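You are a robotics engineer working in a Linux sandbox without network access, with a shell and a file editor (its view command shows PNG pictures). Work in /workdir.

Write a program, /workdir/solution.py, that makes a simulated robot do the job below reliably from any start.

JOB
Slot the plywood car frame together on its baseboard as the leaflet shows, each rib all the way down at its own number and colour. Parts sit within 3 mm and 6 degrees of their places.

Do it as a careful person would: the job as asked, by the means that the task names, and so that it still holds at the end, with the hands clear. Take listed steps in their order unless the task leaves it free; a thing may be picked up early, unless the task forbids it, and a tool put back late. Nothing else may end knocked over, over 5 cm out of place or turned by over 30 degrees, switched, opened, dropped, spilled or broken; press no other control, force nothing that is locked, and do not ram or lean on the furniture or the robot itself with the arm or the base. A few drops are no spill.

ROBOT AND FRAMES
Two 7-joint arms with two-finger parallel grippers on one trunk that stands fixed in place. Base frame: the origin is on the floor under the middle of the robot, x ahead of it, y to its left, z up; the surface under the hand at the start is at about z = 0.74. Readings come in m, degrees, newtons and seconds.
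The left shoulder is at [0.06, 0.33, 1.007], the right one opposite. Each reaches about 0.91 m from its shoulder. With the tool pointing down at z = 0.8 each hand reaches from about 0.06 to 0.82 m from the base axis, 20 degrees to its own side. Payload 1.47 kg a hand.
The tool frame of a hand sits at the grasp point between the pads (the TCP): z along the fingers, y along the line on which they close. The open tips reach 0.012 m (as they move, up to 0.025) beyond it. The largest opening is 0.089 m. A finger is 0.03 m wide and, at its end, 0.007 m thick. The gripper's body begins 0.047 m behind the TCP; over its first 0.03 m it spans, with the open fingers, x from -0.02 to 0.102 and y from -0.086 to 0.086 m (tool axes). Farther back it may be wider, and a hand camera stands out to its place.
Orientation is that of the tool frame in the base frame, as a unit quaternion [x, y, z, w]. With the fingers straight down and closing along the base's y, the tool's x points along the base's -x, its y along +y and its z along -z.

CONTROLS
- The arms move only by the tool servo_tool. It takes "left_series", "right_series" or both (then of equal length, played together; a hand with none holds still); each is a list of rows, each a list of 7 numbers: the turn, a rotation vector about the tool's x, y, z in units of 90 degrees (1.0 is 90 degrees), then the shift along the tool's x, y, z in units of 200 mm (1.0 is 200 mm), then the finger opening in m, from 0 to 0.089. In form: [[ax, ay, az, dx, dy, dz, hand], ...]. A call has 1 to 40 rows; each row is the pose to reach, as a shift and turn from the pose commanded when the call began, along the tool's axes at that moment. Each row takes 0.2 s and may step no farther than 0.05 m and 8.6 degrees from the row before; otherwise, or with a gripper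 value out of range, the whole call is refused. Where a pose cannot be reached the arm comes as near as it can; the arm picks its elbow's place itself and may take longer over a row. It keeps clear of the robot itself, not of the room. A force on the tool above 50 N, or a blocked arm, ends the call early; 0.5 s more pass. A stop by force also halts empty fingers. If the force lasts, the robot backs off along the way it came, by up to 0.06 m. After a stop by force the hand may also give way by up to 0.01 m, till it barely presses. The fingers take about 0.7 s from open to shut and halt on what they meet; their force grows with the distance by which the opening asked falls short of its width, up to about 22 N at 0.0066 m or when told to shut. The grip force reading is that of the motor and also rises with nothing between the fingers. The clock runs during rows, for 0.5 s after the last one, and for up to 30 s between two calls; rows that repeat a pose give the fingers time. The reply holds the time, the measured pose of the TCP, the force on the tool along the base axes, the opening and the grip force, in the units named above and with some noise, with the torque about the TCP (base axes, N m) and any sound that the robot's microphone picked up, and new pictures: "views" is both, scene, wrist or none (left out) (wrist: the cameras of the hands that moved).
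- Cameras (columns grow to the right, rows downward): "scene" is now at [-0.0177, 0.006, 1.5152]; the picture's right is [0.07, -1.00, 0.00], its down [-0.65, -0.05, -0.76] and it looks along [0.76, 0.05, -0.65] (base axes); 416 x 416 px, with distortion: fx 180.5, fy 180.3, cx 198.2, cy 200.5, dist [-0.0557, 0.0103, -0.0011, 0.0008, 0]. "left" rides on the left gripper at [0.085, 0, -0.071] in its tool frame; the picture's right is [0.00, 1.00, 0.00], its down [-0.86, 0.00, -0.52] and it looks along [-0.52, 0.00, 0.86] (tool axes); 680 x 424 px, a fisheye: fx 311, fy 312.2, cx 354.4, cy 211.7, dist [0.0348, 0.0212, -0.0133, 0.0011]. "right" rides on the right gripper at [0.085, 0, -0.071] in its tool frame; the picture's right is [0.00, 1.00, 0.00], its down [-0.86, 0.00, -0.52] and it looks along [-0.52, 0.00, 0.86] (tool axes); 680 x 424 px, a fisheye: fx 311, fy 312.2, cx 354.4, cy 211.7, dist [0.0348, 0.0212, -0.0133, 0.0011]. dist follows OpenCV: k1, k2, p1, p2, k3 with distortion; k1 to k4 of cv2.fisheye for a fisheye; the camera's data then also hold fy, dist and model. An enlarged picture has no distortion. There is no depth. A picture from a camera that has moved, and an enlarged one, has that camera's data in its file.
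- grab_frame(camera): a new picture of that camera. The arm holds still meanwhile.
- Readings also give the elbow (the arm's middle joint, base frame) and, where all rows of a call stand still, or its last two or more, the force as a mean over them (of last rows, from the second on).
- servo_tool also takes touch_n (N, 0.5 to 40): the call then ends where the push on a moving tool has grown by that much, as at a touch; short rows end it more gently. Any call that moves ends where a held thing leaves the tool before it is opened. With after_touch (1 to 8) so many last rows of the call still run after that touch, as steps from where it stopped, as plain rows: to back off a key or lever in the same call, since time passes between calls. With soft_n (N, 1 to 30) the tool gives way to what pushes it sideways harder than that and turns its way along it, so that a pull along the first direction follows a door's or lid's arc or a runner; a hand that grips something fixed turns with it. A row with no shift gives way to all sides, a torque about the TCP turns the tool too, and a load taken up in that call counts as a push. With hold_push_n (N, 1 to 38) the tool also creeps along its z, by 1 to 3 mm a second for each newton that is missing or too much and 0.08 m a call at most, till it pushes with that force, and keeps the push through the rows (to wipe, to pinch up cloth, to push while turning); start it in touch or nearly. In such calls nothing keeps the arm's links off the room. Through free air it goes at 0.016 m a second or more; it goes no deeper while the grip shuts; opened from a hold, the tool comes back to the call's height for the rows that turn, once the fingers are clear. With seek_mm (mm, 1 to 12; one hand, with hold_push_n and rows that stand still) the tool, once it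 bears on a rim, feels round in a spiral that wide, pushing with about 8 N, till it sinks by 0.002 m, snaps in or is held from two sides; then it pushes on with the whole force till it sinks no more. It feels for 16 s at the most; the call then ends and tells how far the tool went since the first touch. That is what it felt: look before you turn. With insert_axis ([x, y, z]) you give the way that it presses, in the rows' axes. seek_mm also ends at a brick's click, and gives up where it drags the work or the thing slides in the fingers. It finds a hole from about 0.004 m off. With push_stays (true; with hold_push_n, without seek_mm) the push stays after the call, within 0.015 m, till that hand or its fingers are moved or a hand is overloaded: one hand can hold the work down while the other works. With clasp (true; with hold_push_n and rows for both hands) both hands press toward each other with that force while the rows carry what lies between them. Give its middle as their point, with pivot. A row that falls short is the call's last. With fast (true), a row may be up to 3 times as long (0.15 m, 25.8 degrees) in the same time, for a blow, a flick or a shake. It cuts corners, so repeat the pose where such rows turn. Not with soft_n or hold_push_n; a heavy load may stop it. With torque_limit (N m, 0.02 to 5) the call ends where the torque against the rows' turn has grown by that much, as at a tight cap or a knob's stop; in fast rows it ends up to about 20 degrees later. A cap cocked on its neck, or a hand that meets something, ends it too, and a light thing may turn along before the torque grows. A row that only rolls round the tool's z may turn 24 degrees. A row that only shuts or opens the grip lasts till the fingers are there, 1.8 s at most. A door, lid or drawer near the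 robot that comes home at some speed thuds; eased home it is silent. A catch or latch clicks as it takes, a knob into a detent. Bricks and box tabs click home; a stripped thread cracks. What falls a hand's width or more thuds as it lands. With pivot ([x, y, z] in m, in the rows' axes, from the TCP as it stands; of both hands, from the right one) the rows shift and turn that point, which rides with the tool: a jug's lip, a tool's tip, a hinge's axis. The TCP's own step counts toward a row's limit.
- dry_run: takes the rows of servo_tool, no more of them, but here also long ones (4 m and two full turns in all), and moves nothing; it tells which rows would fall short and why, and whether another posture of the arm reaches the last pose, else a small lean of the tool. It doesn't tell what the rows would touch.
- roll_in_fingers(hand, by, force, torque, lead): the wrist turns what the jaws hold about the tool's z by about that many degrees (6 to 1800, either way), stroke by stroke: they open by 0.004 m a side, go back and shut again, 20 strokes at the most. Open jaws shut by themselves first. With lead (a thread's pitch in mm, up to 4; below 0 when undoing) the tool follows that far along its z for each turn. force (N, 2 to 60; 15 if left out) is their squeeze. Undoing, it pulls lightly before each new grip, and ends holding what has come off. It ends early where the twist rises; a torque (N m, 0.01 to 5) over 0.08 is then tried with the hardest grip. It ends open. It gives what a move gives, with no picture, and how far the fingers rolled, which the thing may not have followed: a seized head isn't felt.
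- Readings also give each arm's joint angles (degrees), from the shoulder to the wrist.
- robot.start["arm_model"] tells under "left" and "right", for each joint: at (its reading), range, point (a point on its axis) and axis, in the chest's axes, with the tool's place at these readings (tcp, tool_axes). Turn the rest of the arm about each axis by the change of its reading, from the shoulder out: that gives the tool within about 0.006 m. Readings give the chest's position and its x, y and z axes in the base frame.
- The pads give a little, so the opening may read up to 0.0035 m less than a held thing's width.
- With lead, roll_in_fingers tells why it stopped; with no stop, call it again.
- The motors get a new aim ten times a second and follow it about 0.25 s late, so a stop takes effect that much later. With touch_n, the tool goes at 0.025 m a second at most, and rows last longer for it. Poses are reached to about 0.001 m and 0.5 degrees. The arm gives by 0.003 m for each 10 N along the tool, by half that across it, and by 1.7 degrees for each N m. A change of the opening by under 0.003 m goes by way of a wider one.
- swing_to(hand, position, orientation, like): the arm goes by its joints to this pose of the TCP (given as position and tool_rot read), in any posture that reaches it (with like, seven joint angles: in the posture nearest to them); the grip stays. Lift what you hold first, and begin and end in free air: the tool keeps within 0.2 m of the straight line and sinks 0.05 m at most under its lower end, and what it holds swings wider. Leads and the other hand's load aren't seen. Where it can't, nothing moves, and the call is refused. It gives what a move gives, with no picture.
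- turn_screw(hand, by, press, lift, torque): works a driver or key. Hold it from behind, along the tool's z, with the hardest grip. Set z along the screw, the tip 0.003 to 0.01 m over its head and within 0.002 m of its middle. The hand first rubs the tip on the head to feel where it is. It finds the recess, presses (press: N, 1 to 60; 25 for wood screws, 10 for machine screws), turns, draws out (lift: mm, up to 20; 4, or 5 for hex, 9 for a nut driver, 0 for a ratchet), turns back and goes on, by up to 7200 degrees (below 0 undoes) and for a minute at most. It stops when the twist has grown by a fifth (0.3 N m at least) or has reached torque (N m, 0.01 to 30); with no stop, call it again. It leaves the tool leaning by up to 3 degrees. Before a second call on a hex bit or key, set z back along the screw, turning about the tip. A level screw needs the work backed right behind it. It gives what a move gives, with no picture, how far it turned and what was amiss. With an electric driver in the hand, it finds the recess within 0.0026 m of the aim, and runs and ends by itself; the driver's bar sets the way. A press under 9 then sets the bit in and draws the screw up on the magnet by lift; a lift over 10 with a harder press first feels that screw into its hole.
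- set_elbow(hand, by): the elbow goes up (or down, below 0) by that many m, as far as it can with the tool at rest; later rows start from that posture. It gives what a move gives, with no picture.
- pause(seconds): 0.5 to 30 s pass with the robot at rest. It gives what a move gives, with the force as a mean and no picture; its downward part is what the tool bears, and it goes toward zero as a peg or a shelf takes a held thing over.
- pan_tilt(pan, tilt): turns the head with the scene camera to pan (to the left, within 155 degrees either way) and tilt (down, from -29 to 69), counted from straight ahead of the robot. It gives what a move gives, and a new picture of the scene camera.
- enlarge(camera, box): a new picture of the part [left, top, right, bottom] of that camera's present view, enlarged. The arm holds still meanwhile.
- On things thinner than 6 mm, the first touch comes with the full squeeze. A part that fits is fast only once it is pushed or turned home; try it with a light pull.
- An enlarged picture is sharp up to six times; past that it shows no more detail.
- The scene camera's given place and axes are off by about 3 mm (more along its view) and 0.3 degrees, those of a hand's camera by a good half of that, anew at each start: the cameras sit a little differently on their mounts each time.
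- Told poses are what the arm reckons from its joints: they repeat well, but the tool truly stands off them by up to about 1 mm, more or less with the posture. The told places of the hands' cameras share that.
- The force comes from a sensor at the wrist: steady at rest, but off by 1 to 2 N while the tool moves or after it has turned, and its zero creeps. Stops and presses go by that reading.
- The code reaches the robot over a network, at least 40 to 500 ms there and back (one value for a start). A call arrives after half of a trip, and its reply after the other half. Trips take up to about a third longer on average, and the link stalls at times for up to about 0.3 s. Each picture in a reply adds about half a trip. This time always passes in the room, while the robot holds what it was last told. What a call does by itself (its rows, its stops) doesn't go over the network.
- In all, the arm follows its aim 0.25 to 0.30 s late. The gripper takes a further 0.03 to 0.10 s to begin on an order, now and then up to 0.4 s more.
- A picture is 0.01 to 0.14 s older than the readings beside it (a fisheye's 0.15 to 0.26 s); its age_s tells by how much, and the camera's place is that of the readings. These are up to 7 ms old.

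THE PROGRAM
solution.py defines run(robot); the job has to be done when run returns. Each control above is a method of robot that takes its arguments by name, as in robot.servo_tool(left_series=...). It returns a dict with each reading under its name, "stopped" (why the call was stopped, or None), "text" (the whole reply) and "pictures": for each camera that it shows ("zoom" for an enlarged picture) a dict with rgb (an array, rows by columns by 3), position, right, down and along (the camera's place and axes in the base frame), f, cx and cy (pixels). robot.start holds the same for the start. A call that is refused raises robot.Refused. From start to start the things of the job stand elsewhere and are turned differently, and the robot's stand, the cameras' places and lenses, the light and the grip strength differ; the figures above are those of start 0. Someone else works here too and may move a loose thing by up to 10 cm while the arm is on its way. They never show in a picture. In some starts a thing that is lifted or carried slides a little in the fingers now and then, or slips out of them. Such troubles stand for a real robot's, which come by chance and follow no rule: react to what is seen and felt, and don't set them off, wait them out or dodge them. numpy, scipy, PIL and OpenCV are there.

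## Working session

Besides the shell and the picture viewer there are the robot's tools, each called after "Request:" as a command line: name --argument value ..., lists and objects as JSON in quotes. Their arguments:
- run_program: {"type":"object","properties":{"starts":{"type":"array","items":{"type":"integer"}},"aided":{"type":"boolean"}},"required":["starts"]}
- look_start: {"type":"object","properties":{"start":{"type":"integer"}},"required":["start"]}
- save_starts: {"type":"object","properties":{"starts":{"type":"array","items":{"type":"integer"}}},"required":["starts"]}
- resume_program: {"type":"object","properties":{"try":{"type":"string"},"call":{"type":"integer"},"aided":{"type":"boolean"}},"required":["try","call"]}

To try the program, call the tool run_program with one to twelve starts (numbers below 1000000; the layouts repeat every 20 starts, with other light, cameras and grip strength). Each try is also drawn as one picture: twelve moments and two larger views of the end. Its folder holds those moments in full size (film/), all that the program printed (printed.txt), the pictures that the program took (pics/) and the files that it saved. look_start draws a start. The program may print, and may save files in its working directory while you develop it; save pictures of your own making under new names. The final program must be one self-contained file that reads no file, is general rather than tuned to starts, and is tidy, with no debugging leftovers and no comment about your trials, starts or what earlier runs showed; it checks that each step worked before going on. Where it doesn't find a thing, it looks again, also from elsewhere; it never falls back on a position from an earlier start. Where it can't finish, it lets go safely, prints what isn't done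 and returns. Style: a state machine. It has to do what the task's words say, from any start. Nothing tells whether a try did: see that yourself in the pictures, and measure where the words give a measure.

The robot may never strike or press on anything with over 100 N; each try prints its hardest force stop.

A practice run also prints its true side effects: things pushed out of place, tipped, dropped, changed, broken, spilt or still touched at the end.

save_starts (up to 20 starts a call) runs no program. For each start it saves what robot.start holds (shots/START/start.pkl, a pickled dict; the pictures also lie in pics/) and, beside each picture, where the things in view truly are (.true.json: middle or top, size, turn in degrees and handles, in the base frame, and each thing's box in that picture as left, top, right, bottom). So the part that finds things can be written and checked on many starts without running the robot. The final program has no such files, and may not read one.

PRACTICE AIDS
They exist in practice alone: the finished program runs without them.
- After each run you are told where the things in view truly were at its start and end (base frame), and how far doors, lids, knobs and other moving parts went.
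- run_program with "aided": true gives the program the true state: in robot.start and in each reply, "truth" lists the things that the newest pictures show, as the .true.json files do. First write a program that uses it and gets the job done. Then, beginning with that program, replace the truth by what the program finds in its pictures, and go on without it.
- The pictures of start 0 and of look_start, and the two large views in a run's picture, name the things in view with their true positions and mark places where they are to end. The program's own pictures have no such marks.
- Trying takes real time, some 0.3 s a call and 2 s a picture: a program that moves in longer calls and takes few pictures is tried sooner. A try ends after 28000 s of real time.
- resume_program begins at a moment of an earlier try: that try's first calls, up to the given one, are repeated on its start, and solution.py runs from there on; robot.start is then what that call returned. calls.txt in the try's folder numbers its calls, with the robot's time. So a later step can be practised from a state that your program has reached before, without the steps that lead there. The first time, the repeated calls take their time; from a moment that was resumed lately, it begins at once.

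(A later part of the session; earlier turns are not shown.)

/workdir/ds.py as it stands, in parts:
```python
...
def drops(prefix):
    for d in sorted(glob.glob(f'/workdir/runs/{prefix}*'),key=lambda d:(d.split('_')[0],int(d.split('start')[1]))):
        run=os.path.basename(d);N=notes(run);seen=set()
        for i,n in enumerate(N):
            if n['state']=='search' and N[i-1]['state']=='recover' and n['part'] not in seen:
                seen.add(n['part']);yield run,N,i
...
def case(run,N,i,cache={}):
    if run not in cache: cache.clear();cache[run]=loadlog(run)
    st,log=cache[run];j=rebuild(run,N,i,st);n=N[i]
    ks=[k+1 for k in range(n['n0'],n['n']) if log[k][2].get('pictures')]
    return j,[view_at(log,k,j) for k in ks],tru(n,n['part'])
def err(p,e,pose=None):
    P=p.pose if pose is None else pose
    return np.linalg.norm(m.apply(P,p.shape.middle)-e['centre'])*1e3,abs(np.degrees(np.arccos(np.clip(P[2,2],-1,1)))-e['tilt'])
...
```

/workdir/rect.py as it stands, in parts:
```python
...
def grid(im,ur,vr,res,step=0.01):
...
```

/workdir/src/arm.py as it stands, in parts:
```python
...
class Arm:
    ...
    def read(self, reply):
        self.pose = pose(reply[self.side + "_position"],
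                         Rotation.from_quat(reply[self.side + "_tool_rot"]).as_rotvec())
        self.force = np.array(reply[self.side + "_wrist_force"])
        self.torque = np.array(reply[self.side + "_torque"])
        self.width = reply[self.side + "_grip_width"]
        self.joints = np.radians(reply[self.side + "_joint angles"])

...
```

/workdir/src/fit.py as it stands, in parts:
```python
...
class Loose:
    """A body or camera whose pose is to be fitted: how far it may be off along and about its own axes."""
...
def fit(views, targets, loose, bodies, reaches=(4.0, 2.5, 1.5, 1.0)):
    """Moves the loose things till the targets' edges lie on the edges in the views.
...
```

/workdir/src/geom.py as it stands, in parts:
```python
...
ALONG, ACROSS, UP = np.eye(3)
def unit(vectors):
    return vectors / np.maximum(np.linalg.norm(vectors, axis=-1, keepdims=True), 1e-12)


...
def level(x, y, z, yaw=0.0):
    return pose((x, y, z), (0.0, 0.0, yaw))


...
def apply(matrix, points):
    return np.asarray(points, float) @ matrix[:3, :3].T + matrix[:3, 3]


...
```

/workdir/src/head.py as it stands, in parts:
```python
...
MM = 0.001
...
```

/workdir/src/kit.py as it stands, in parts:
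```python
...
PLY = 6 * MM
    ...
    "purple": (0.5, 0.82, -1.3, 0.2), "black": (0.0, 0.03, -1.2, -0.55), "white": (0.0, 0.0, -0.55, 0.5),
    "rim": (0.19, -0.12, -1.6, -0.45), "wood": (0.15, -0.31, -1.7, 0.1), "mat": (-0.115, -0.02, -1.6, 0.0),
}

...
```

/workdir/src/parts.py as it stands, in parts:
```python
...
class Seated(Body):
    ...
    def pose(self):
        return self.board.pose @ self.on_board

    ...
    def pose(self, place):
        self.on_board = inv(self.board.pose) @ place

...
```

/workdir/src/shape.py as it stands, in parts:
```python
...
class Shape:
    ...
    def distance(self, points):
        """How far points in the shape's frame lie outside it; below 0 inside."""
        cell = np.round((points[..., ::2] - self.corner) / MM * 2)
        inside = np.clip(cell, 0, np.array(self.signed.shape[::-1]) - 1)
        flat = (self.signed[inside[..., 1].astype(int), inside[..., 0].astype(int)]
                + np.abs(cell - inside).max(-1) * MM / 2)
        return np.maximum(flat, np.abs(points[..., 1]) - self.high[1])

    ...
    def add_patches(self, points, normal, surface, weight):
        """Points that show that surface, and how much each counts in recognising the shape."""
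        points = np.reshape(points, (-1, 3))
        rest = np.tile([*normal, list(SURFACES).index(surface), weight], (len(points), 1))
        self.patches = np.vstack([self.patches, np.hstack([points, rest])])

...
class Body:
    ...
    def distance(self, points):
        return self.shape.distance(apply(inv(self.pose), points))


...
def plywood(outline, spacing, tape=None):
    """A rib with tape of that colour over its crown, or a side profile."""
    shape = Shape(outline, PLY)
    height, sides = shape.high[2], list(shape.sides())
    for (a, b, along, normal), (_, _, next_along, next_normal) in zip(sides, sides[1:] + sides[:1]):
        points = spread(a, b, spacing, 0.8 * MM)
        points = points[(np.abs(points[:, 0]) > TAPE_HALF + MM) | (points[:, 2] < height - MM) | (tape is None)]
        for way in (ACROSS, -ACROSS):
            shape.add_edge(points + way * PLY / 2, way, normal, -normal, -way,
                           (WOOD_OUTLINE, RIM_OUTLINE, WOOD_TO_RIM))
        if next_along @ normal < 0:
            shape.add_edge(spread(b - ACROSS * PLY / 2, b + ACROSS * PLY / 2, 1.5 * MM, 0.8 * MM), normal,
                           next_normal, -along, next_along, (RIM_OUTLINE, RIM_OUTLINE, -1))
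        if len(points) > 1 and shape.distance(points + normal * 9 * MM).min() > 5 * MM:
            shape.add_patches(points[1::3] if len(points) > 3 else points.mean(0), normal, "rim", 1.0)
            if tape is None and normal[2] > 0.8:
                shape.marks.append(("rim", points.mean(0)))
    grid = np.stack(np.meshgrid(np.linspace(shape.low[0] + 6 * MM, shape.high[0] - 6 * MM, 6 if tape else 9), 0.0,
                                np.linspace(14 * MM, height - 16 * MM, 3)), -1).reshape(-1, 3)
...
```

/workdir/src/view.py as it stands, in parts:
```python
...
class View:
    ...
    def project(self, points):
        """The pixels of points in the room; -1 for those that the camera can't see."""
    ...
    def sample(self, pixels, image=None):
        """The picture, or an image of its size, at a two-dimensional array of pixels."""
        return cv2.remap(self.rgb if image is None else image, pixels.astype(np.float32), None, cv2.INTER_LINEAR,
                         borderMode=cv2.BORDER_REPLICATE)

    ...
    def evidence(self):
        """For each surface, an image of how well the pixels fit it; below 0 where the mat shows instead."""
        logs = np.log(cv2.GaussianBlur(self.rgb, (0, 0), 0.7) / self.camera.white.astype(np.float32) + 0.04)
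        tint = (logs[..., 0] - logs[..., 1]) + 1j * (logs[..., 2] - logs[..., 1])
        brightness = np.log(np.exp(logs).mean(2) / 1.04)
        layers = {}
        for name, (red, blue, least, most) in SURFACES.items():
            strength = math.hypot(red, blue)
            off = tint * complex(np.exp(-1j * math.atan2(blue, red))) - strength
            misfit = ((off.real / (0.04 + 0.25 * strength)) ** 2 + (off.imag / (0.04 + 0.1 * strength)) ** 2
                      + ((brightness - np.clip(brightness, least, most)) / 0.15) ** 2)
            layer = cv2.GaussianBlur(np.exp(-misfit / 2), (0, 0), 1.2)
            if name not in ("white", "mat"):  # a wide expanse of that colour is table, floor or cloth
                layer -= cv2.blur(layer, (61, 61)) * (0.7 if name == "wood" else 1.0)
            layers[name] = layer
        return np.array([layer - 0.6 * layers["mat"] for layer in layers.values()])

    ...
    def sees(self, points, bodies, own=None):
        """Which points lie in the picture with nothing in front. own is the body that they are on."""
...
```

```bash
cd /workdir && cat src/spy.py src/drop.py ds.py rp.py; python ds.py 020
```

```text
# ==== dev only
import pickle,time
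class Spy:
    def __init__(s,robot):
        s.robot=robot;s.start=robot.start;s.last=robot.start;s.Refused=robot.Refused;s.known={};s.log=[];s.n=0;s.notes=[]
        s.see(robot.start.get('truth',[]))
    def see(s,truth):
        pr=[e for e in truth if 'side' in e['name']]
        if len(pr)==2: s.known['prof']=pr
        elif pr and 'prof' in s.known:
            k=int(np.argmin([np.linalg.norm(np.array(pr[0]['centre'])-e['centre']) for e in s.known['prof']]));s.known['prof']=list(s.known['prof']);s.known['prof'][k]=pr[0]
        for e in truth: s.known[e['name'].replace(' taped','')]=e
    def __getattr__(s,n):
        def call(**kw):
            s.n+=1
            r=getattr(s.robot,n)(**kw);s.log.append((n,kw,r))
            if 'clock' in r: s.last=r
            if 'truth' in r: s.see(r['truth'])
            if r.get('stopped') and 'as was asked' not in r['stopped']: print('   STOP',s.n,r['clock'],r['stopped'][11:70])
            if 'fell short' in r['text'] or 'would meet' in r['text']: print('   SHORT',s.n,[l for l in r['text'].split('\n') if 'short' in l or 'would meet' in l][0][:120])
            return r
        return call
def f1(a): return '['+' '.join('%.1f'%x for x in a)+']'
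def off(spy,b):
    if b.pose is None: return 'None'
    n=getattr(b,'name','grooved baseboard');c=apply(b.pose,b.shape.middle)
    e=min(spy.known['prof'],key=lambda e:np.linalg.norm(c-e['centre'])) if 'profile' in n and 'prof' in spy.known else spy.known.get(n)
    if e is None: return f1(c*1e3)
    y=(math.degrees(yaw_of(b.pose))-e.get('yaw',0)+(45 if n[0:3]=='gro' else 90))%(90 if n[0:3]=='gro' else 180)-(45 if n[0:3]=='gro' else 90)
    return f1([*(c-e['centre'])*1e3,y,math.degrees(math.acos(min(1,b.pose[2,2])))-e.get('tilt',0)])
_settle=settle;SHARES=[]
def settle(*a,**k):
    r=_settle(*a,**k);SHARES.append(r);return r
def run(robot):
    spy=Spy(robot);job=Job(spy);out=open('dev.txt','w');job.spy=spy
    def wrap(name):
        f=getattr(job,name)
        def g(*a):
            SHARES.clear();p=job.todo[0] if job.todo else None;r='EXC';n0=spy.n
            try:
                r=f(*a);return r
            finally:
                a=job.arm;line=f"{n0}-{spy.n} {spy.last['clock']:.0f}s {name}>{getattr(r,'__name__',r)} {p.name.split()[0] if p else ''} {a.side[0]} sh{np.round(SHARES[-6:],2).tolist()}"
                if p and name in('locate','search','align','verify','hand_over'): line+=f' part{off(spy,p)}'
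                if name in('survey','align','verify','follow_board'): line+=f' board{off(spy,job.board)}'
                if name in('align','verify','straighten') and job.profiles: line+=f' prof{f1(job.profile_offset()*1e3)}'
                if name=='survey': line+=''.join(f'\n   {q.name} {off(spy,q)}' for q in job.todo)+''.join(f'\n   cam {f1(c.pose[:3,3]*1e3)} {f1(np.degrees(turn_of(c.pose)))} {c.white}' for c in(job.arms[0].camera,job.arms[1].camera,job.head_camera))
                if name=='grasp' and job.grip is not None: G=job.grip.tool;line+=f' w={a.width}/{job.grip.width:.4f} at={G[0,3]*1e3:.0f} up={1e3*(G[2,3]-p.shape.high[2]):.1f} lean={math.degrees(math.acos(min(1,-G[2,2]))):.0f}'+(' RELAY' if job.relay else '')
                if name=='insert': line+=f' short={1e3*(a.pose[2,3]-job.seated_tool()[2,3]):.1f} F={a.force}'
                if name=='verify' and p.pose is not None: d=inv(job.board.pose@p.seat)@p.ways_round(job.board)[0];line+=f' seat{f1(d[:3,3]*1e3)}{f1(np.degrees(turn_of(d)))}'
                out.write(line+'\n');out.flush()
                spy.notes.append(dict(n0=n0,n=spy.n,state=name,next=getattr(r,'__name__',r),part=p and p.name,arm=a.side,board=job.board.pose,todo={q.name:q.pose for q in job.todo+job.__dict__.get('left',[])},done={q.part.name:q.on_board for q in job.done},holders=[h.pose for h in job.holders],cams=[(c.pose,c.white) for c in(job.arms[0].camera,job.arms[1].camera,job.head_camera)],truth=dict(spy.known),grip=job.grip and job.grip.tool))
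        g.__name__=name;setattr(job,name,g)
    for name in STATES:
        if hasattr(job,name): wrap(name)
    if 'HOOK' in globals(): HOOK(job,spy)
    import builtins;pr=builtins.print
    globals()['print']=lambda *a:(out.write(' '.join(map(str,a))+'\n'),None if 'in its place' in str(a[0]) or 'HOOK' in globals() and 'frame' not in str(a[0]) and 'RESULT' not in str(a[0]) else pr(*a))
    try: job.run()
    finally:
        if type(robot).__name__!='R':
            def slim(r): return {k:({n:{a:b for a,b in p.items() if a!='rgb'} for n,p in v.items()} if k=='pictures' else v) for k,v in r.items()}
            import gzip
            with gzip.open('notes.pkl.gz','wb') as f: pickle.dump(spy.notes,f)
            with gzip.open('log.pkl.gz','wb') as f: pickle.dump((slim(robot.start),[(n,kw,slim(r)) for n,kw,r in spy.log]),f)
STATES='survey locate search grasp lift carry align follow_board insert release verify recover put_back finish give_up straighten hand_over inspect'.split()
DROP_PROFILES=0.35;DROP_RIBS=1.0;DIRECT_ONLY=True
def HOOK(job,spy):
    rng=np.random.default_rng(int(spy.start['pictures']['left']['rgb'].sum()))
    chosen={p.name for p in job.todo if rng.random()<(DROP_RIBS if isinstance(p,Rib) else DROP_PROFILES)};res=[];job.left=[]
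    lift0=job.lift
    def lift():
        p,arm=job.part,job.arm
        if p.name not in chosen or job.relay or job.tries>1: return lift0()
        chosen.discard(p.name);out=backed_off(arm.aim,.014);top=job.carrying(out)
        if rng.random()<.5:
            poses=arm.steps([(out,LIFT_STRIDE),(top,LIFT_STRIDE)]);k=int(rng.integers(5,len(poses)));poses=(poses+[poses[-1]]*3)[:k+3]
        else:
            arm.move(out,top,stride=LIFT_STRIDE);seat=job.board.pose@p.seat@job.grip.tool
            poses=arm.steps([(job.carrying(seat),CARRY_STRIDE)]);k=int(rng.integers(0,4));poses=(poses+[poses[-1]]*3)[:k+3]
        back=inv(arm.aim)
        rows=[[*(turn_of(back@q)/(math.pi/2)).tolist(),*((back@q)[:3,3]/.2).tolist(),0.0 if i<k else .012] for i,q in enumerate(poses)]
        r=spy.servo_tool(**{arm.side+'_series':rows});arm.read(r);arm.aim=arm.pose.copy();arm.opening=0.0;spy.pause(seconds=1)
        res.append(p.name[:3]);raise Trouble('DROPPED')
    lift.__name__='lift';job.lift=lift
    if DIRECT_ONLY: Planner.relayed=lambda *a:None;job.look_everywhere=lambda:(_ for _ in()).throw(Stuck('not found'))
    B=Job.bodies.fget;Job.bodies=property(lambda s:B(s)+[q for q in s.left if q.pose is not None])
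    O=Job.profile_offset;Job.profile_offset=lambda s:O(s) if s.profiles else np.zeros(3)
    def run():
        state=job.survey
        while state is not None:
            try: state=state()
            except (Trouble,spy.Refused) as t: print(f'Trouble: {t}.');state=job.recover
            except Stuck as t:
                print(f'SKIP {job.part.name}: {t}');res.append('X'+job.part.name[:3]+':'+str(t)[-22:][:9].strip())
                try:
                    if job.holding: job.put_back()
                except (Trouble,spy.Refused): job.holding=False
                job.left.append(job.todo.pop(0));job.tries=job.misses=0;state=job.locate if job.todo else job.finish
        print('RESULT',*res)
    job.run=run
"""dataset of drops"""
from rp import *
import gzip,glob
def notes(run): return pickle.load(gzip.open(f'/workdir/runs/{run}/notes.pkl.gz'))
def tru(n,name):
    if 'profile' not in name: return n['truth'][name]
    P=n['truth']['prof'];b=n['board'][:3,3]
    home=[b+(.153,.19,.03),b+(.153,-.19,.03),b+(-.034,0,.043)]
    return max(P,key=lambda e:np.linalg.norm(e['centre']-home[1 if name[0]=='f' else 2]))
def drops(prefix):
    for d in sorted(glob.glob(f'/workdir/runs/{prefix}*'),key=lambda d:(d.split('_')[0],int(d.split('start')[1]))):
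        run=os.path.basename(d);N=notes(run);seen=set()
        for i,n in enumerate(N):
            if n['state']=='search' and N[i-1]['state']=='recover' and n['part'] not in seen:
                seen.add(n['part']);yield run,N,i
def table():
    last=None
    for run,N,i in drops(sys.argv[1]):
        n=N[i];e=tru(n,n['part']);b=n['board'][:3,3];c=(np.array(e['centre'])-b*(1,1,0)-(0,0,.752))*1e3
        ok=any(n['part'] in x['done'] for x in N)
        if run!=last: print('\n'+run[9:],end=': ');last=run
        print(f"{n['part'][:3]} {c[0]:.0f},{c[1]:.0f},{c[2]:.0f} t{e['tilt']} {'' if n['next']=='locate' else 'NF'}{'ok' if ok else ''}",end=' | ')
def rebuild(run,N,i,st=None):
    """job as it was before note i"""
    n=N[i-1];r=R.__new__(R);r.start=st;j=m.Job(r)
    for c,(p,w) in zip((j.arms[0].camera,j.arms[1].camera,j.head_camera),n['cams']): c.pose,c.white=p,w
    j.board.pose=n['board'];j.holders=[m.Body(m.block(*m.HOLDER_MM),p) for p in n['holders']];todo=[]
    for p in j.todo:
        if p.name in n['done']: j.done.append(m.Seated(p,j.board));j.done[-1].on_board=n['done'][p.name]
        else: p.pose=n['todo'][p.name];todo.append(p)
    j.todo=sorted(todo,key=lambda p:p.name!=N[i]['part']);j.take_turn=lambda a:(setattr(j,'arm',a),a)[1]
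    return j
def case(run,N,i,cache={}):
    if run not in cache: cache.clear();cache[run]=loadlog(run)
    st,log=cache[run];j=rebuild(run,N,i,st);n=N[i]
    ks=[k+1 for k in range(n['n0'],n['n']) if log[k][2].get('pictures')]
    return j,[view_at(log,k,j) for k in ks],tru(n,n['part'])
def err(p,e,pose=None):
    P=p.pose if pose is None else pose
    return np.linalg.norm(m.apply(P,p.shape.middle)-e['centre'])*1e3,abs(np.degrees(np.arccos(np.clip(P[2,2],-1,1)))-e['tilt'])
if __name__=='__main__': table()
import pickle,numpy as np,importlib.util,os,sys,cv2,copy
from sheet import sheet
sp=importlib.util.spec_from_file_location('s','/workdir/solution.py');m=importlib.util.module_from_spec(sp);sp.loader.exec_module(m)
np.set_printoptions(precision=2,suppress=True,linewidth=200)
class End(BaseException):pass
def loadlog(run):
    import gzip,glob
    st,log=pickle.load(gzip.open(f'/workdir/runs/{run}/log.pkl.gz','rb'))
    fs=sorted((f for f in glob.glob(f'/workdir/runs/{run}/pics/*.png')),key=lambda f:int(os.path.basename(f).split('_')[0]))
    for n,p in st['pictures'].items(): p['rgb']=cv2.imread(f'/workdir/runs/{run}/pics/000_{n}.png')[...,::-1].copy()
    fs=[f for f in fs if '/000_' not in f]
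    for _,_,r in log:
        for n,p in r.get('pictures',{}).items():
            f=fs.pop(0);assert f.endswith(n+'.png'),(f,n);p['rgb']=cv2.imread(f)[...,::-1].copy()
    return st,log
class R:
    replay=1
    class Refused(Exception):pass
    def __init__(s,run,upto): s.start,s.log=loadlog(run);s.k=0;s.upto=upto
    def __getattr__(s,n):
        def call(**kw):
            if s.k>=min(s.upto,len(s.log)): raise End
            if s.log[s.k][0]!=n: print('DIVERGED',s.k+1,n,s.log[s.k][0]);raise End
            s.k+=1;r=dict(s.log[s.k-1][2]);r['pictures']={k:dict(v) for k,v in r.get('pictures',{}).items()};return r
        return call
def replay(run,upto=10**6,show=True):
    J=[];m.HOOK=lambda j,s:J.append(j);os.chdir('/tmp');m.__dict__.pop('print',None)
    try: m.run(R(run,upto))
    except End: pass
    os.chdir('/workdir')
    if show: print(open('/tmp/dev.txt').read())
    return J[0]
def view_at(log,k,job):
    """View of call number k (1-based) with the hands where they were."""
    last=[r for _,_,r in log[:k] if 'left_position' in r][-1]
    for a in job.arms: a.read(last)
    (n,p),=log[k-1][2]['pictures'].items()
    cam=copy.copy(job.head_camera) if n in('zoom','scene') else job.arms[n=='right'].camera
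    return m.View(p,cam,job.arms[0].bodies()+job.arms[1].bodies() if n in('zoom','scene') else job.arms[n=='right'].hand()+job.arms[n!='right'].bodies())
def draw(view,outlines=None,s=2,crop=False):
    im=cv2.resize(view.data['rgb'][...,::-1],None,fx=s,fy=s,interpolation=cv2.INTER_CUBIC);P=[]
    for o in m.fit.outlines if outlines is None else outlines:
        if o.view is not view: continue
        px=o.linearise()[0];e,sc,_=o.misfit();P.append(px)
        for q,ee,w,k in zip(px,e,o.weight,sc):
            c=(0,0,255) if w==0 else (0,255,0) if abs(ee)<max(.9,k*.0005) else (255,0,255)
            cv2.circle(im,(int(round((q[0]+.5)*s*16-8)),int(round((q[1]+.5)*s*16-8))),18,c,-1,cv2.LINE_AA,4)
    if crop and P:
        P=np.vstack(P)*s;c=(P.min(0)+P.max(0))/2;h=max(100,np.ptp(P,axis=0).max()/2+30)
        im=cv2.getRectSubPix(im,(int(2*h),int(2*h)),tuple(map(float,c)))
    return im
def pics(run): 
    return [(k+1,list(r['pictures'])[0]) for k,(n,_,r) in enumerate(loadlog(run)[1]) if r.get('pictures')]
def true_pose(job,log,k,name):
    for _,_,r in log[:k][::-1]:
        c=[e for e in r.get('truth',[]) if e['name'].startswith(name)]
        if c: return [m.level(*e['centre'][:2],e['foot_top_z'][0],np.radians(e['yaw'])) for e in c]
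if __name__=='__main__': replay(sys.argv[1],int(sys.argv[2]) if len(sys.argv)>2 else 10**6)

0: fir 104,190,44 t34 ok | red 36,308,15 t90 NF | ora 26,-256,29 t9  | gre 48,343,42 t25  | tea 23,-196,32 t51  | blu 26,250,45 t8 ok | pur 36,-381,37 t0 ok | 
1: sec 152,-189,51 t0 ok | red 27,206,15 t59  | ora 33,-299,28 t21 NF | gre 34,381,44 t0 ok | tea 31,-194,32 t51  | blu 33,245,45 t0 ok | pur 35,-377,38 t6 ok | bla 35,335,32 t0 ok | 
2: fir 153,189,51 t0 ok | sec 154,-191,51 t0 ok | red 30,290,23 t0 ok | ora 35,-336,28 t0 ok | yel 24,-224,12 t74 NF | gre 39,379,44 t0 ok | tea -2,-327,24 t75 NF | blu 20,168,65 t0 ok | pur 5,-306,54 t8  | bla 38,330,32 t8 ok | 
3: sec 154,-190,51 t0 ok | red 37,309,15 t90 NF | ora -10,-252,36 t8  | gre 35,381,44 t0 ok | tea 24,-185,35 t47  | blu 37,246,45 t0 ok | pur 47,-380,37 t0  | bla 27,244,15 t90  | 
5: sec 90,-101,23 t69 NF | red 33,273,15 t90 NF | ora 37,-333,28 t0  | yel 23,-220,21 t101  | gre 36,430,3 t106 NF | tea 0,-207,23 t90  | blu 31,177,23 t90 NF | 
6: sec 34,1,63 t0 ok | red 35,289,23 t0 ok | ora 35,-337,28 t0 ok | yel 12,-137,99 t1  | gre 33,343,41 t25  | tea 20,-207,32 t64  | blu 36,244,45 t0 ok | pur 19,-244,21 t64  | 
8: fir 119,154,51 t0 ok | red 36,291,23 t0 ok | ora 51,-363,26 t32  | yel 35,-244,32 t0 ok | gre 24,255,43 t16  | tea 21,-163,68 t11 ok | pur 32,-383,55 t0 ok | bla 34,336,32 t0 ok | 
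9: sec 154,-186,51 t0 ok | red 27,178,43 t0  | ora 24,-260,28 t0  | gre 27,436,-1 t100 NF | tea 1,-227,40 t37 ok | blu 37,245,45 t0 ok | pur 39,-376,38 t6 ok | bla 31,363,15 t90 NF | 
10: fir 93,143,40 t49 NF | red 28,273,15 t90  | ora 37,-333,28 t0 ok | yel 34,-245,32 t0 ok | gre -13,256,56 t17 ok | tea 44,-292,48 t0 ok | blu -138,259,-2 t101 NF | pur 36,-380,37 t0 ok | bla 8,264,17 t99  | 
11: red 33,291,23 t0 ok | ora 34,-339,29 t8 ok | yel 42,-245,32 t0 ok | gre 35,380,44 t0 ok | tea 25,-182,37 t43  | blu 31,244,45 t0 ok | pur 36,-381,37 t0 ok | bla -4,218,32 t0 ok | 
```

```bash
cd /workdir && cat sheet.py t22.py; cat > t23.py <<'E'
from ds import *
C=[]
for pre in ('019','020'):
    for run,N,i in drops(pre):
        j,views,e=case(run,N,i)
        C.append((run,N[i]['part'],i,N[i]['next'],len(views),e['tilt']))
print(len(C));print([c for c in C if c[0][:3]=='019'])
print(e)
E
python t23.py
```

```text
import sys,pickle,cv2,numpy as np
def sheet(files,out,cols=2,w=680):
    ims=[]
    for f in files:
        im=pickle.load(open(f,'rb'))['rgb'][...,::-1].copy() if isinstance(f,str) else f
        im=cv2.resize(im,(w,int(im.shape[0]*w/im.shape[1])),interpolation=cv2.INTER_AREA if w<im.shape[1] else cv2.INTER_CUBIC)
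        if isinstance(f,str): cv2.putText(im,f.split('/',1)[-1],(4,14),0,0.45,(0,255,255),1)
        ims.append(im)
    rows=[]
    for i in range(0,len(ims),cols):
        r=ims[i:i+cols];h=max(x.shape[0] for x in r)
        r=[np.pad(x,((0,h-x.shape[0]),(0,0),(0,0))) for x in r]+[np.zeros((h,w,3),np.uint8)]*(cols-len(r))
        rows.append(np.hstack(r))
    cv2.imwrite(out,np.vstack(rows))
if __name__=='__main__':
    sheet(sys.argv[4:],sys.argv[1],int(sys.argv[2]),int(sys.argv[3]))
from rp import *
from t19 import cams
for run,k,px in (('019_start40',81,[(380,60),(600,200),(500,200),(80,200)]),('019_start24',228,[(330,100),(380,125),(398,135),(500,130)]),('019_start44',205,[(130,150),(212,100),(20,300)]),('019_start44',236,[(290,80),(320,5),(100,100)])):
    st,log=loadlog(run);r=R.__new__(R);r.start=st;j=m.Job(r);cams(j,run);v=view_at(log,k,j)
    for x,y in px:
        l=np.log(v.rgb[y,x]/v.camera.white+.04);print(run,k,(x,y),v.rgb[y,x].round(),np.round([l[0]-l[1],l[2]-l[1],np.log(np.exp(l).mean()/1.04)],2),{n:round(float(e),2) for n,e in zip(m.SURFACES,v.evidence[:,y,x]) if e>.05})Traceback (most recent call last):
  File "/workdir/t23.py", line 4, in <module>
    for run,N,i in drops(pre):
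                   ~~~~~^^^^^
  File "/workdir/ds.py", line 12, in drops
    run=os.path.basename(d);N=notes(run);seen=set()
                              ~~~~~^^^^^
  File "/workdir/ds.py", line 4, in notes
    def notes(run): return pickle.load(gzip.open(f'/workdir/runs/{run}/notes.pkl.gz'))
                                       ~~~~~~~~~^^^^^^^^^^^^^^^^^^^^^^^^^^^^^^^^^^^^^
    binary_file = GzipFile(filename, gz_mode, compresslevel)
    fileobj = self.myfileobj = builtins.open(filename, mode or 'rb')
                               ~~~~~~~~~~~~~^^^^^^^^^^^^^^^^^^^^^^^^
FileNotFoundError: [Errno 2] No such file or directory: '/workdir/runs/019_start24/notes.pkl.gz'
```

```bash
cd /workdir && cat > t23.py <<'E'
from ds import *
# contact sheet: picture + wood layer for chosen cases
want=[('020_start5','sec'),('020_start9','gre'),('020_start10','blu'),('020_start2','tea')]
ims=[]
for run,N,i in drops('020'):
    if (run,N[i]['part'][:3]) in want:
        j,views,e=case(run,N,i);print(run,e)
        for v in (views[1],views[3]):
            ims.append(v.data['rgb'][...,::-1])
cv2.imwrite('v/a.png',np.vstack([np.hstack(ims[k:k+2]) for k in range(0,len(ims),2)]))
E
python t23.py
```

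```text
020_start2 {'name': 'teal taped rib', 'centre': [0.547, -0.17, 0.776], 'size': [0.134, 0.006, 0.096], 'yaw': -24.0, 'tilt': 75, 'foot_top_z': [0.751, 0.801]}
020_start5 {'name': 'side profile', 'centre': [0.689, -0.048, 0.775], 'size': [0.33, 0.006, 0.101], 'yaw': -89.0, 'tilt': 69, 'foot_top_z': [0.752, 0.797]}
020_start9 {'name': 'green taped rib', 'centre': [0.527, 0.49, 0.751], 'size': [0.132, 0.006, 0.089], 'yaw': 2.0, 'tilt': 100, 'foot_top_z': [0.74, 0.762]}
020_start10 {'name': 'blue taped rib', 'centre': [0.412, 0.215, 0.75], 'size': [0.136, 0.006, 0.09], 'yaw': 117.0, 'tilt': 101, 'foot_top_z': [0.732, 0.768]}
```

View /workdir/v/a.png

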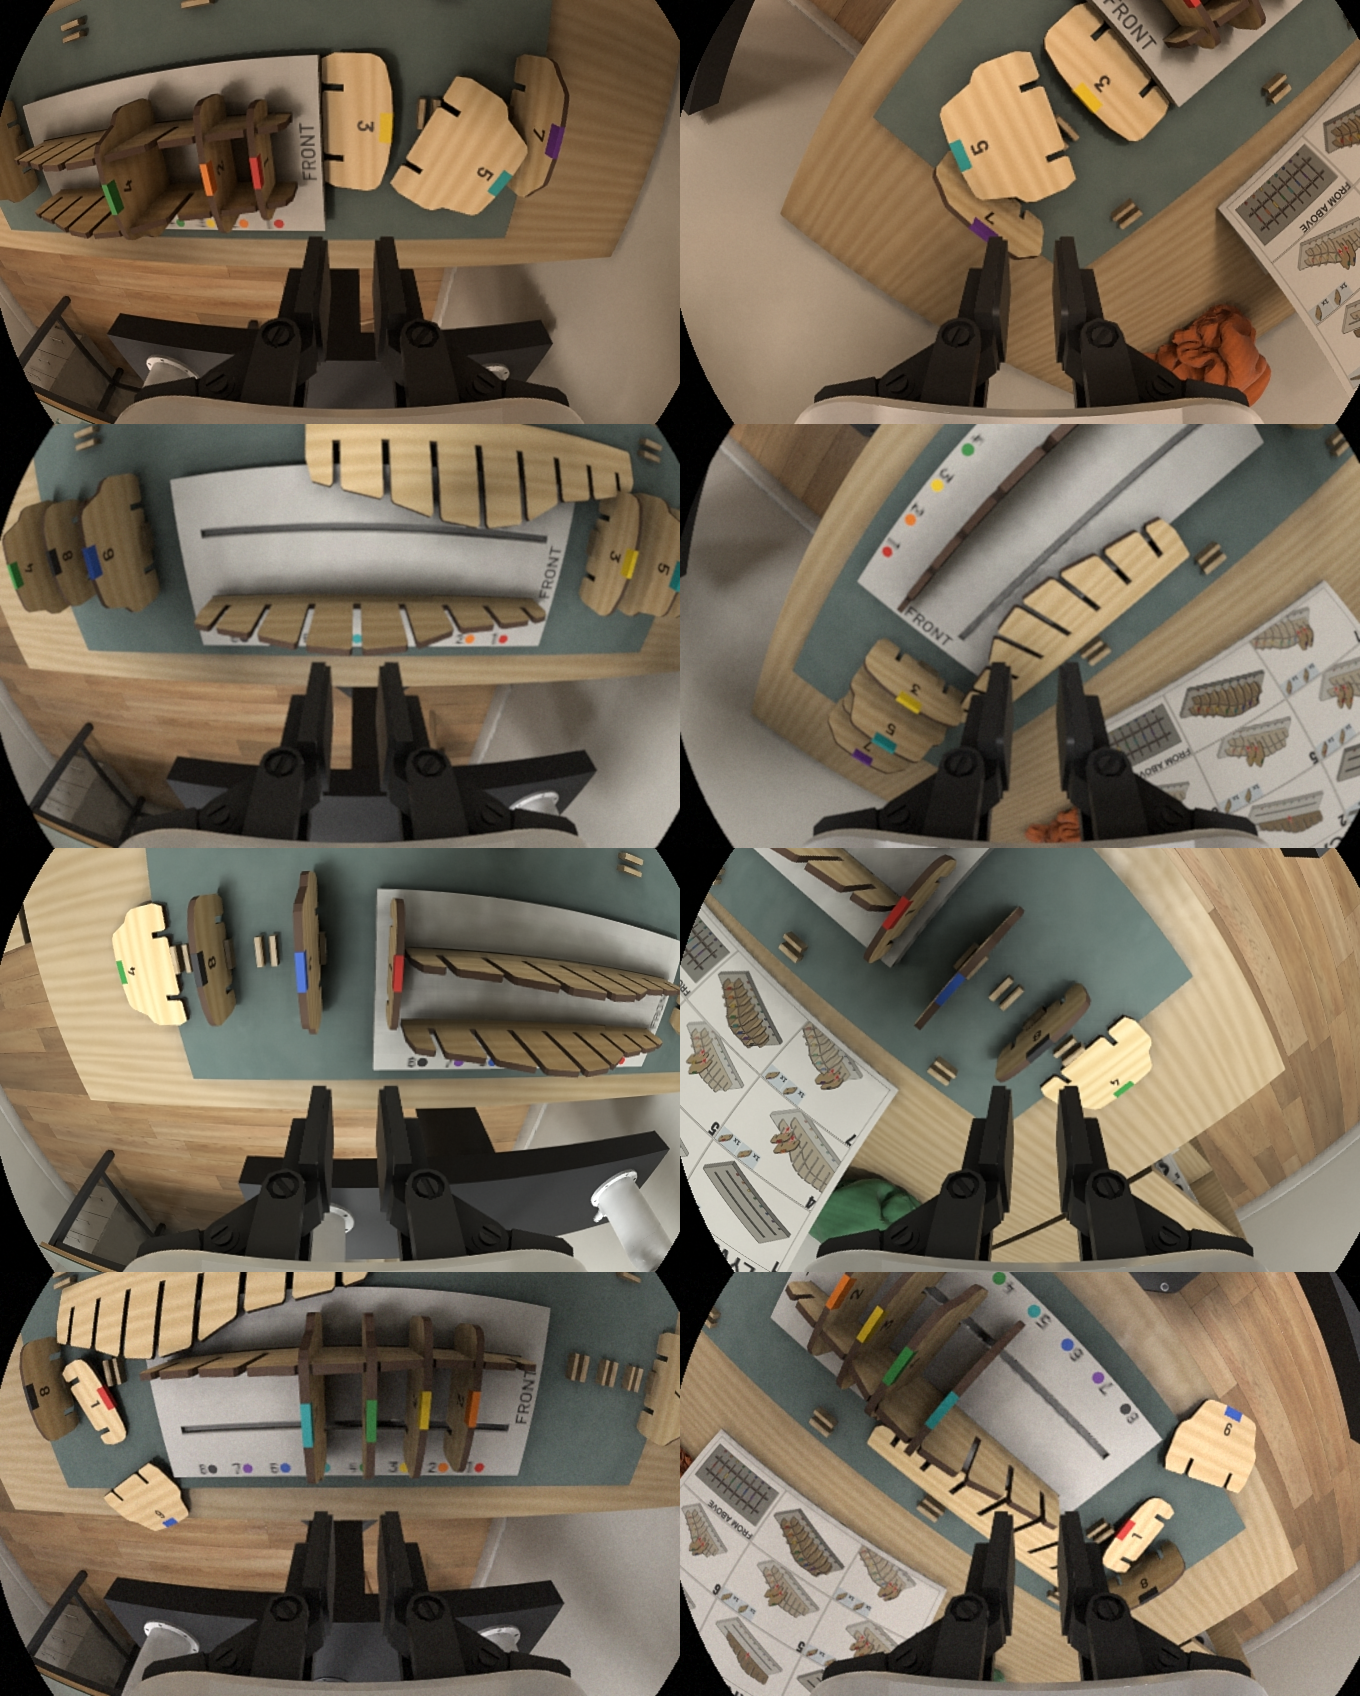

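```bash
cd /workdir && cat > t24.py <<'E'
from ds import *
from itertools import product
GT={}
for run,N,i in drops('020'):
    j,views,e=case(run,N,i);p=j.part
    best=(0,None)
    if e['tilt']<12: opts=[(1,0,0),(1,0,1),(-1,0,0)] if 'prof' in p.name else [(1,0,0),(-1,0,0)]
    else: opts=list(product((1,-1),(0,12,-12),(0,1) if 'prof' in p.name else (0,)))
    for sg,roll,fl in opts:
        t=np.radians(e['tilt']);r=np.radians(roll)
        if abs(np.cos(t)/np.cos(r))>1: t2=0
        else: t2=np.arccos(np.cos(t)/np.cos(r))
        P=m.level(*e['centre'],np.radians(e['yaw']+180*fl))@m.pose(turn=m.ACROSS*r)@m.pose(turn=m.ALONG*sg*t2)@m.pose(-p.shape.middle)
        p.pose=P;s=m.fit(views,[p],[m.Loose(p,2,6,p.shape.middle)],j.bodies,(8,6,4,2.5,1.5,1))[0]
        if err(p,e)[0]<4 and s>best[0]: best=(s,p.pose)
    GT[run,i]=best
    out=''
    if best[1] is not None:
        p.pose=best[1];pt=p.shape.patches[p.shape.patches[:,6]==list(m.SURFACES).index('wood')]
        for sg in (1,-1):
            q=pt[pt[:,4]==sg];X=m.apply(p.pose,q[:,:3]);n=p.pose[:3,1]*sg;L=[]
            for v in views:
                ok=(m.unit(v.pose[:3,3]-X)@n>.3)&v.sees(X,j.bodies,p)
                if ok.any(): L.append(np.log(v.sample(v.project(X)[None])[0][ok]/v.camera.white+.04))
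            if L and (n[2]>.2):
                l=np.vstack(L);f=np.c_[l[:,0]-l[:,1],l[:,2]-l[:,1],np.log(np.exp(l).mean(1)/1.04)]
                out+=f' nz{n[2]:.2f} {np.median(f,0)} b10-90 {np.percentile(f[:,2],[10,90])}'
    if out or best[0]<.55: print(run[9:],p.name[:3],'t',e['tilt'],'sh%.2f'%best[0],out,flush=True)
pickle.dump(GT,open('gt020.pkl','wb'))
E
python t24.py
```

```text
0 fir t 34 sh0.84  nz0.56 [ 0.14 -0.28 -0.32] b10-90 [-0.54 -0.21]
0 red t 90 sh0.77  nz1.00 [ 0.12 -0.22 -0.06] b10-90 [-0.41  0.08]
0 gre t 25 sh0.80  nz0.42 [ 0.14 -0.29 -0.21] b10-90 [-0.37 -0.11]
0 tea t 51 sh0.85  nz0.78 [ 0.14 -0.28 -0.34] b10-90 [-0.44 -0.14]
1 red t 59 sh0.92  nz0.86 [ 0.11 -0.22  0.04] b10-90 [-0.06  0.13]
1 ora t 21 sh0.80  nz0.37 [ 0.18 -0.36 -0.58] b10-90 [-0.68 -0.48]
1 tea t 51 sh0.89  nz0.78 [ 0.13 -0.3  -0.23] b10-90 [-0.63 -0.19]
2 yel t 74 sh0.87  nz0.97 [ 0.12 -0.25 -0.09] b10-90 [-0.32  0.05]
2 tea t 75 sh0.80  nz0.95 [ 0.1 -0.2 -0. ] b10-90 [-0.09  0.03]
3 red t 90 sh0.74  nz1.00 [ 0.12 -0.21  0.14] b10-90 [0.05 0.21]
3 tea t 47 sh0.92  nz0.73 [ 0.16 -0.3  -0.38] b10-90 [-0.77 -0.31]
3 bla t 90 sh0.87  nz1.00 [ 0.12 -0.22  0.19] b10-90 [-0.09  0.25]
5 sec t 69 sh0.85  nz0.93 [ 0.12 -0.25 -0.09] b10-90 [-0.43  0.  ]
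5 red t 90 sh0.82  nz1.00 [ 0.13 -0.24 -0.1 ] b10-90 [-0.52  0.18]
5 yel t 101 sh0.84  nz0.98 [ 0.14 -0.28 -0.16] b10-90 [-0.45 -0.04]
5 gre t 106 sh0.81  nz0.96 [ 0.11 -0.23  0.23] b10-90 [0.19 0.28]
5 tea t 90 sh0.84  nz1.00 [ 0.13 -0.26 -0.06] b10-90 [-0.17 -0.  ]
5 blu t 90 sh0.95  nz1.00 [ 0.11 -0.21  0.22] b10-90 [0.06 0.29]
6 gre t 25 sh0.71  nz0.43 [ 0.14 -0.28 -0.05] b10-90 [-0.1  -0.02]
6 tea t 64 sh0.84  nz0.89 [ 0.13 -0.29 -0.15] b10-90 [-0.34 -0.09]
6 pur t 64 sh0.90  nz0.90 [ 0.12 -0.28 -0.22] b10-90 [-0.38 -0.14]
8 ora t 32 sh0.87  nz0.53 [ 0.13 -0.27 -0.25] b10-90 [-0.57 -0.08]
9 gre t 100 sh0.76  nz0.99 [ 0.07 -0.21  0.29] b10-90 [0.22 0.34]
9 tea t 37 sh0.84  nz0.61 [ 0.11 -0.22 -0.11] b10-90 [-0.35 -0.03]
9 bla t 90 sh0.74  nz1.00 [ 0.08 -0.18  0.25] b10-90 [0.06 0.29]
10 fir t 49 sh0.87  nz0.76 [ 0.12 -0.27 -0.02] b10-90 [-0.3   0.08]
10 red t 90 sh0.78  nz1.00 [ 0.12 -0.23 -0.13] b10-90 [-0.5  0.1]
10 blu t 101 sh0.72  nz0.98 [ 0.13 -0.23  0.17] b10-90 [0.11 0.29]
10 bla t 99 sh0.66  nz0.98 [ 0.11 -0.21  0.19] b10-90 [-0.03  0.3 ]
11 tea t 43 sh0.90  nz0.69 [ 0.15 -0.29 -0.32] b10-90 [-0.39 -0.28]
```

```bash
cd /workdir && cp -r src src_020 && python - <<'E'
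import re
def sub(f,a,b):
    s=open(f'src/{f}.py').read();assert s.count(a)==1,(f,a,s.count(a));open(f'src/{f}.py','w').write(s.replace(a,b))
sub('kit','''    "rim": (0.19, -0.12, -1.6, -0.45), "wood": (0.15, -0.31, -1.7, 0.1), "mat": (-0.115, -0.02, -1.6, 0.0),
''','''    "rim": (0.19, -0.12, -1.6, -0.45), "wood": (0.15, -0.31, -1.7, 0.1), "lit wood": (0.12, -0.24, 0.1, 0.6),
    "mat": (-0.115, -0.02, -1.6, 0.0),
''')
sub('view','''                      + ((brightness - np.clip(brightness, least, most)) / 0.15) ** 2)''','''                      + ((brightness - np.clip(brightness, least, most)) / (0.4 if name == "lit wood" else 0.15)) ** 2)''')
sub('view','''if name not in ("white", "mat"):''','''if name not in ("white", "lit wood", "mat"):''')
sub('view','''        return np.array([layer - 0.6 * layers["mat"] for layer in layers.values()])''','''        return np.array([layer - 0.6 * layers["mat"] * (name != "lit wood") for name, layer in layers.items()])''')
sub('shape','''    for way in (ACROSS, -ACROSS):
        shape.add_patches(grid[shape.distance(grid) < -2.5 * MM] + way * PLY / 2, way, "wood", 0.5)
''','''    for way in (ACROSS, -ACROSS):
        shape.add_patches(grid[shape.distance(grid) < -2.5 * MM] + way * PLY / 2, way, "wood", 0.5)
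    shape.marks.append(("lit wood", shape.middle))
''')
E
grep -n "marks\|patches" src/*.py | grep -v aided
```

```text
src/find.py:16:    points, normals = carried(poses, shape.patches[:, :3]), shape.patches[:, 3:6] @ poses[:, :3, :3].transpose(0, 2, 1)
src/find.py:20:        total += (np.clip(3 * facing, 0, 1) * view.rate(points, shape.patches[:, 6].astype(int))) @ shape.patches[:, 7]
src/find.py:21:    return total / shape.patches[:, 7].sum()
src/find.py:26:    points = carried(poses, body.shape.patches[:, :3])
src/find.py:70:                      for surface, mark in shape.marks])
src/find.py:75:    turns = Rotation.random(3000 // len(shape.marks), random_state=0).as_rotvec()
src/find.py:76:    places = spots(shape.marks[0][0], np.arange(TABLE_TOP + 4 * MM, TABLE_TOP + 0.14, 5 * MM), views, 25)
src/find.py:77:    return np.vstack([pinned(mark, places, turns) for _, mark in shape.marks])
src/find.py:89:    """Whether another colour shows on the patches that should show the body's own."""
src/find.py:90:    patches = body.shape.patches[body.shape.patches[:, 6] < len(COLOURS)]
src/find.py:91:    points, normals = apply(body.pose, patches[:, :3]), patches[:, 3:6] @ body.pose[:3, :3].T
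src/find.py:96:        votes += np.where(rates.argmax(0) == patches[seen, 6], 1, -1) @ (rates.max(0) > FAINTEST_MARK)
src/shape.py:34:        self.patches = np.zeros((0, 8))
src/shape.py:35:        self.marks = []
src/shape.py:67:    def add_patches(self, points, normal, surface, weight):
src/shape.py:71:        self.patches = np.vstack([self.patches, np.hstack([points, rest])])
src/shape.py:127:            shape.add_patches(points[1::3] if len(points) > 3 else points.mean(0), normal, "rim", 1.0)
src/shape.py:129:                shape.marks.append(("rim", points.mean(0)))
src/shape.py:133:        shape.add_patches(grid[shape.distance(grid) < -2.5 * MM] + way * PLY / 2, way, "wood", 0.5)
src/shape.py:134:    shape.marks.append(("lit wood", shape.middle))
src/shape.py:138:        shape.add_patches(strip, UP, tape, 2.0)
src/shape.py:139:        shape.marks.append((tape, UP * height))
src/shape.py:141:            shape.add_patches(strip + way * PLY / 2 - UP * TAPE_DROP / 2, way, tape, 2.0)
src/shape.py:152:        shape.add_patches(spread(a, b, 40 * MM) - outward * 4 * MM, UP, "white", 0.5)
src/shape.py:158:        shape.add_patches(dot, UP, colour, 2.0)
src/shape.py:159:        shape.marks.append((colour, dot))
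```

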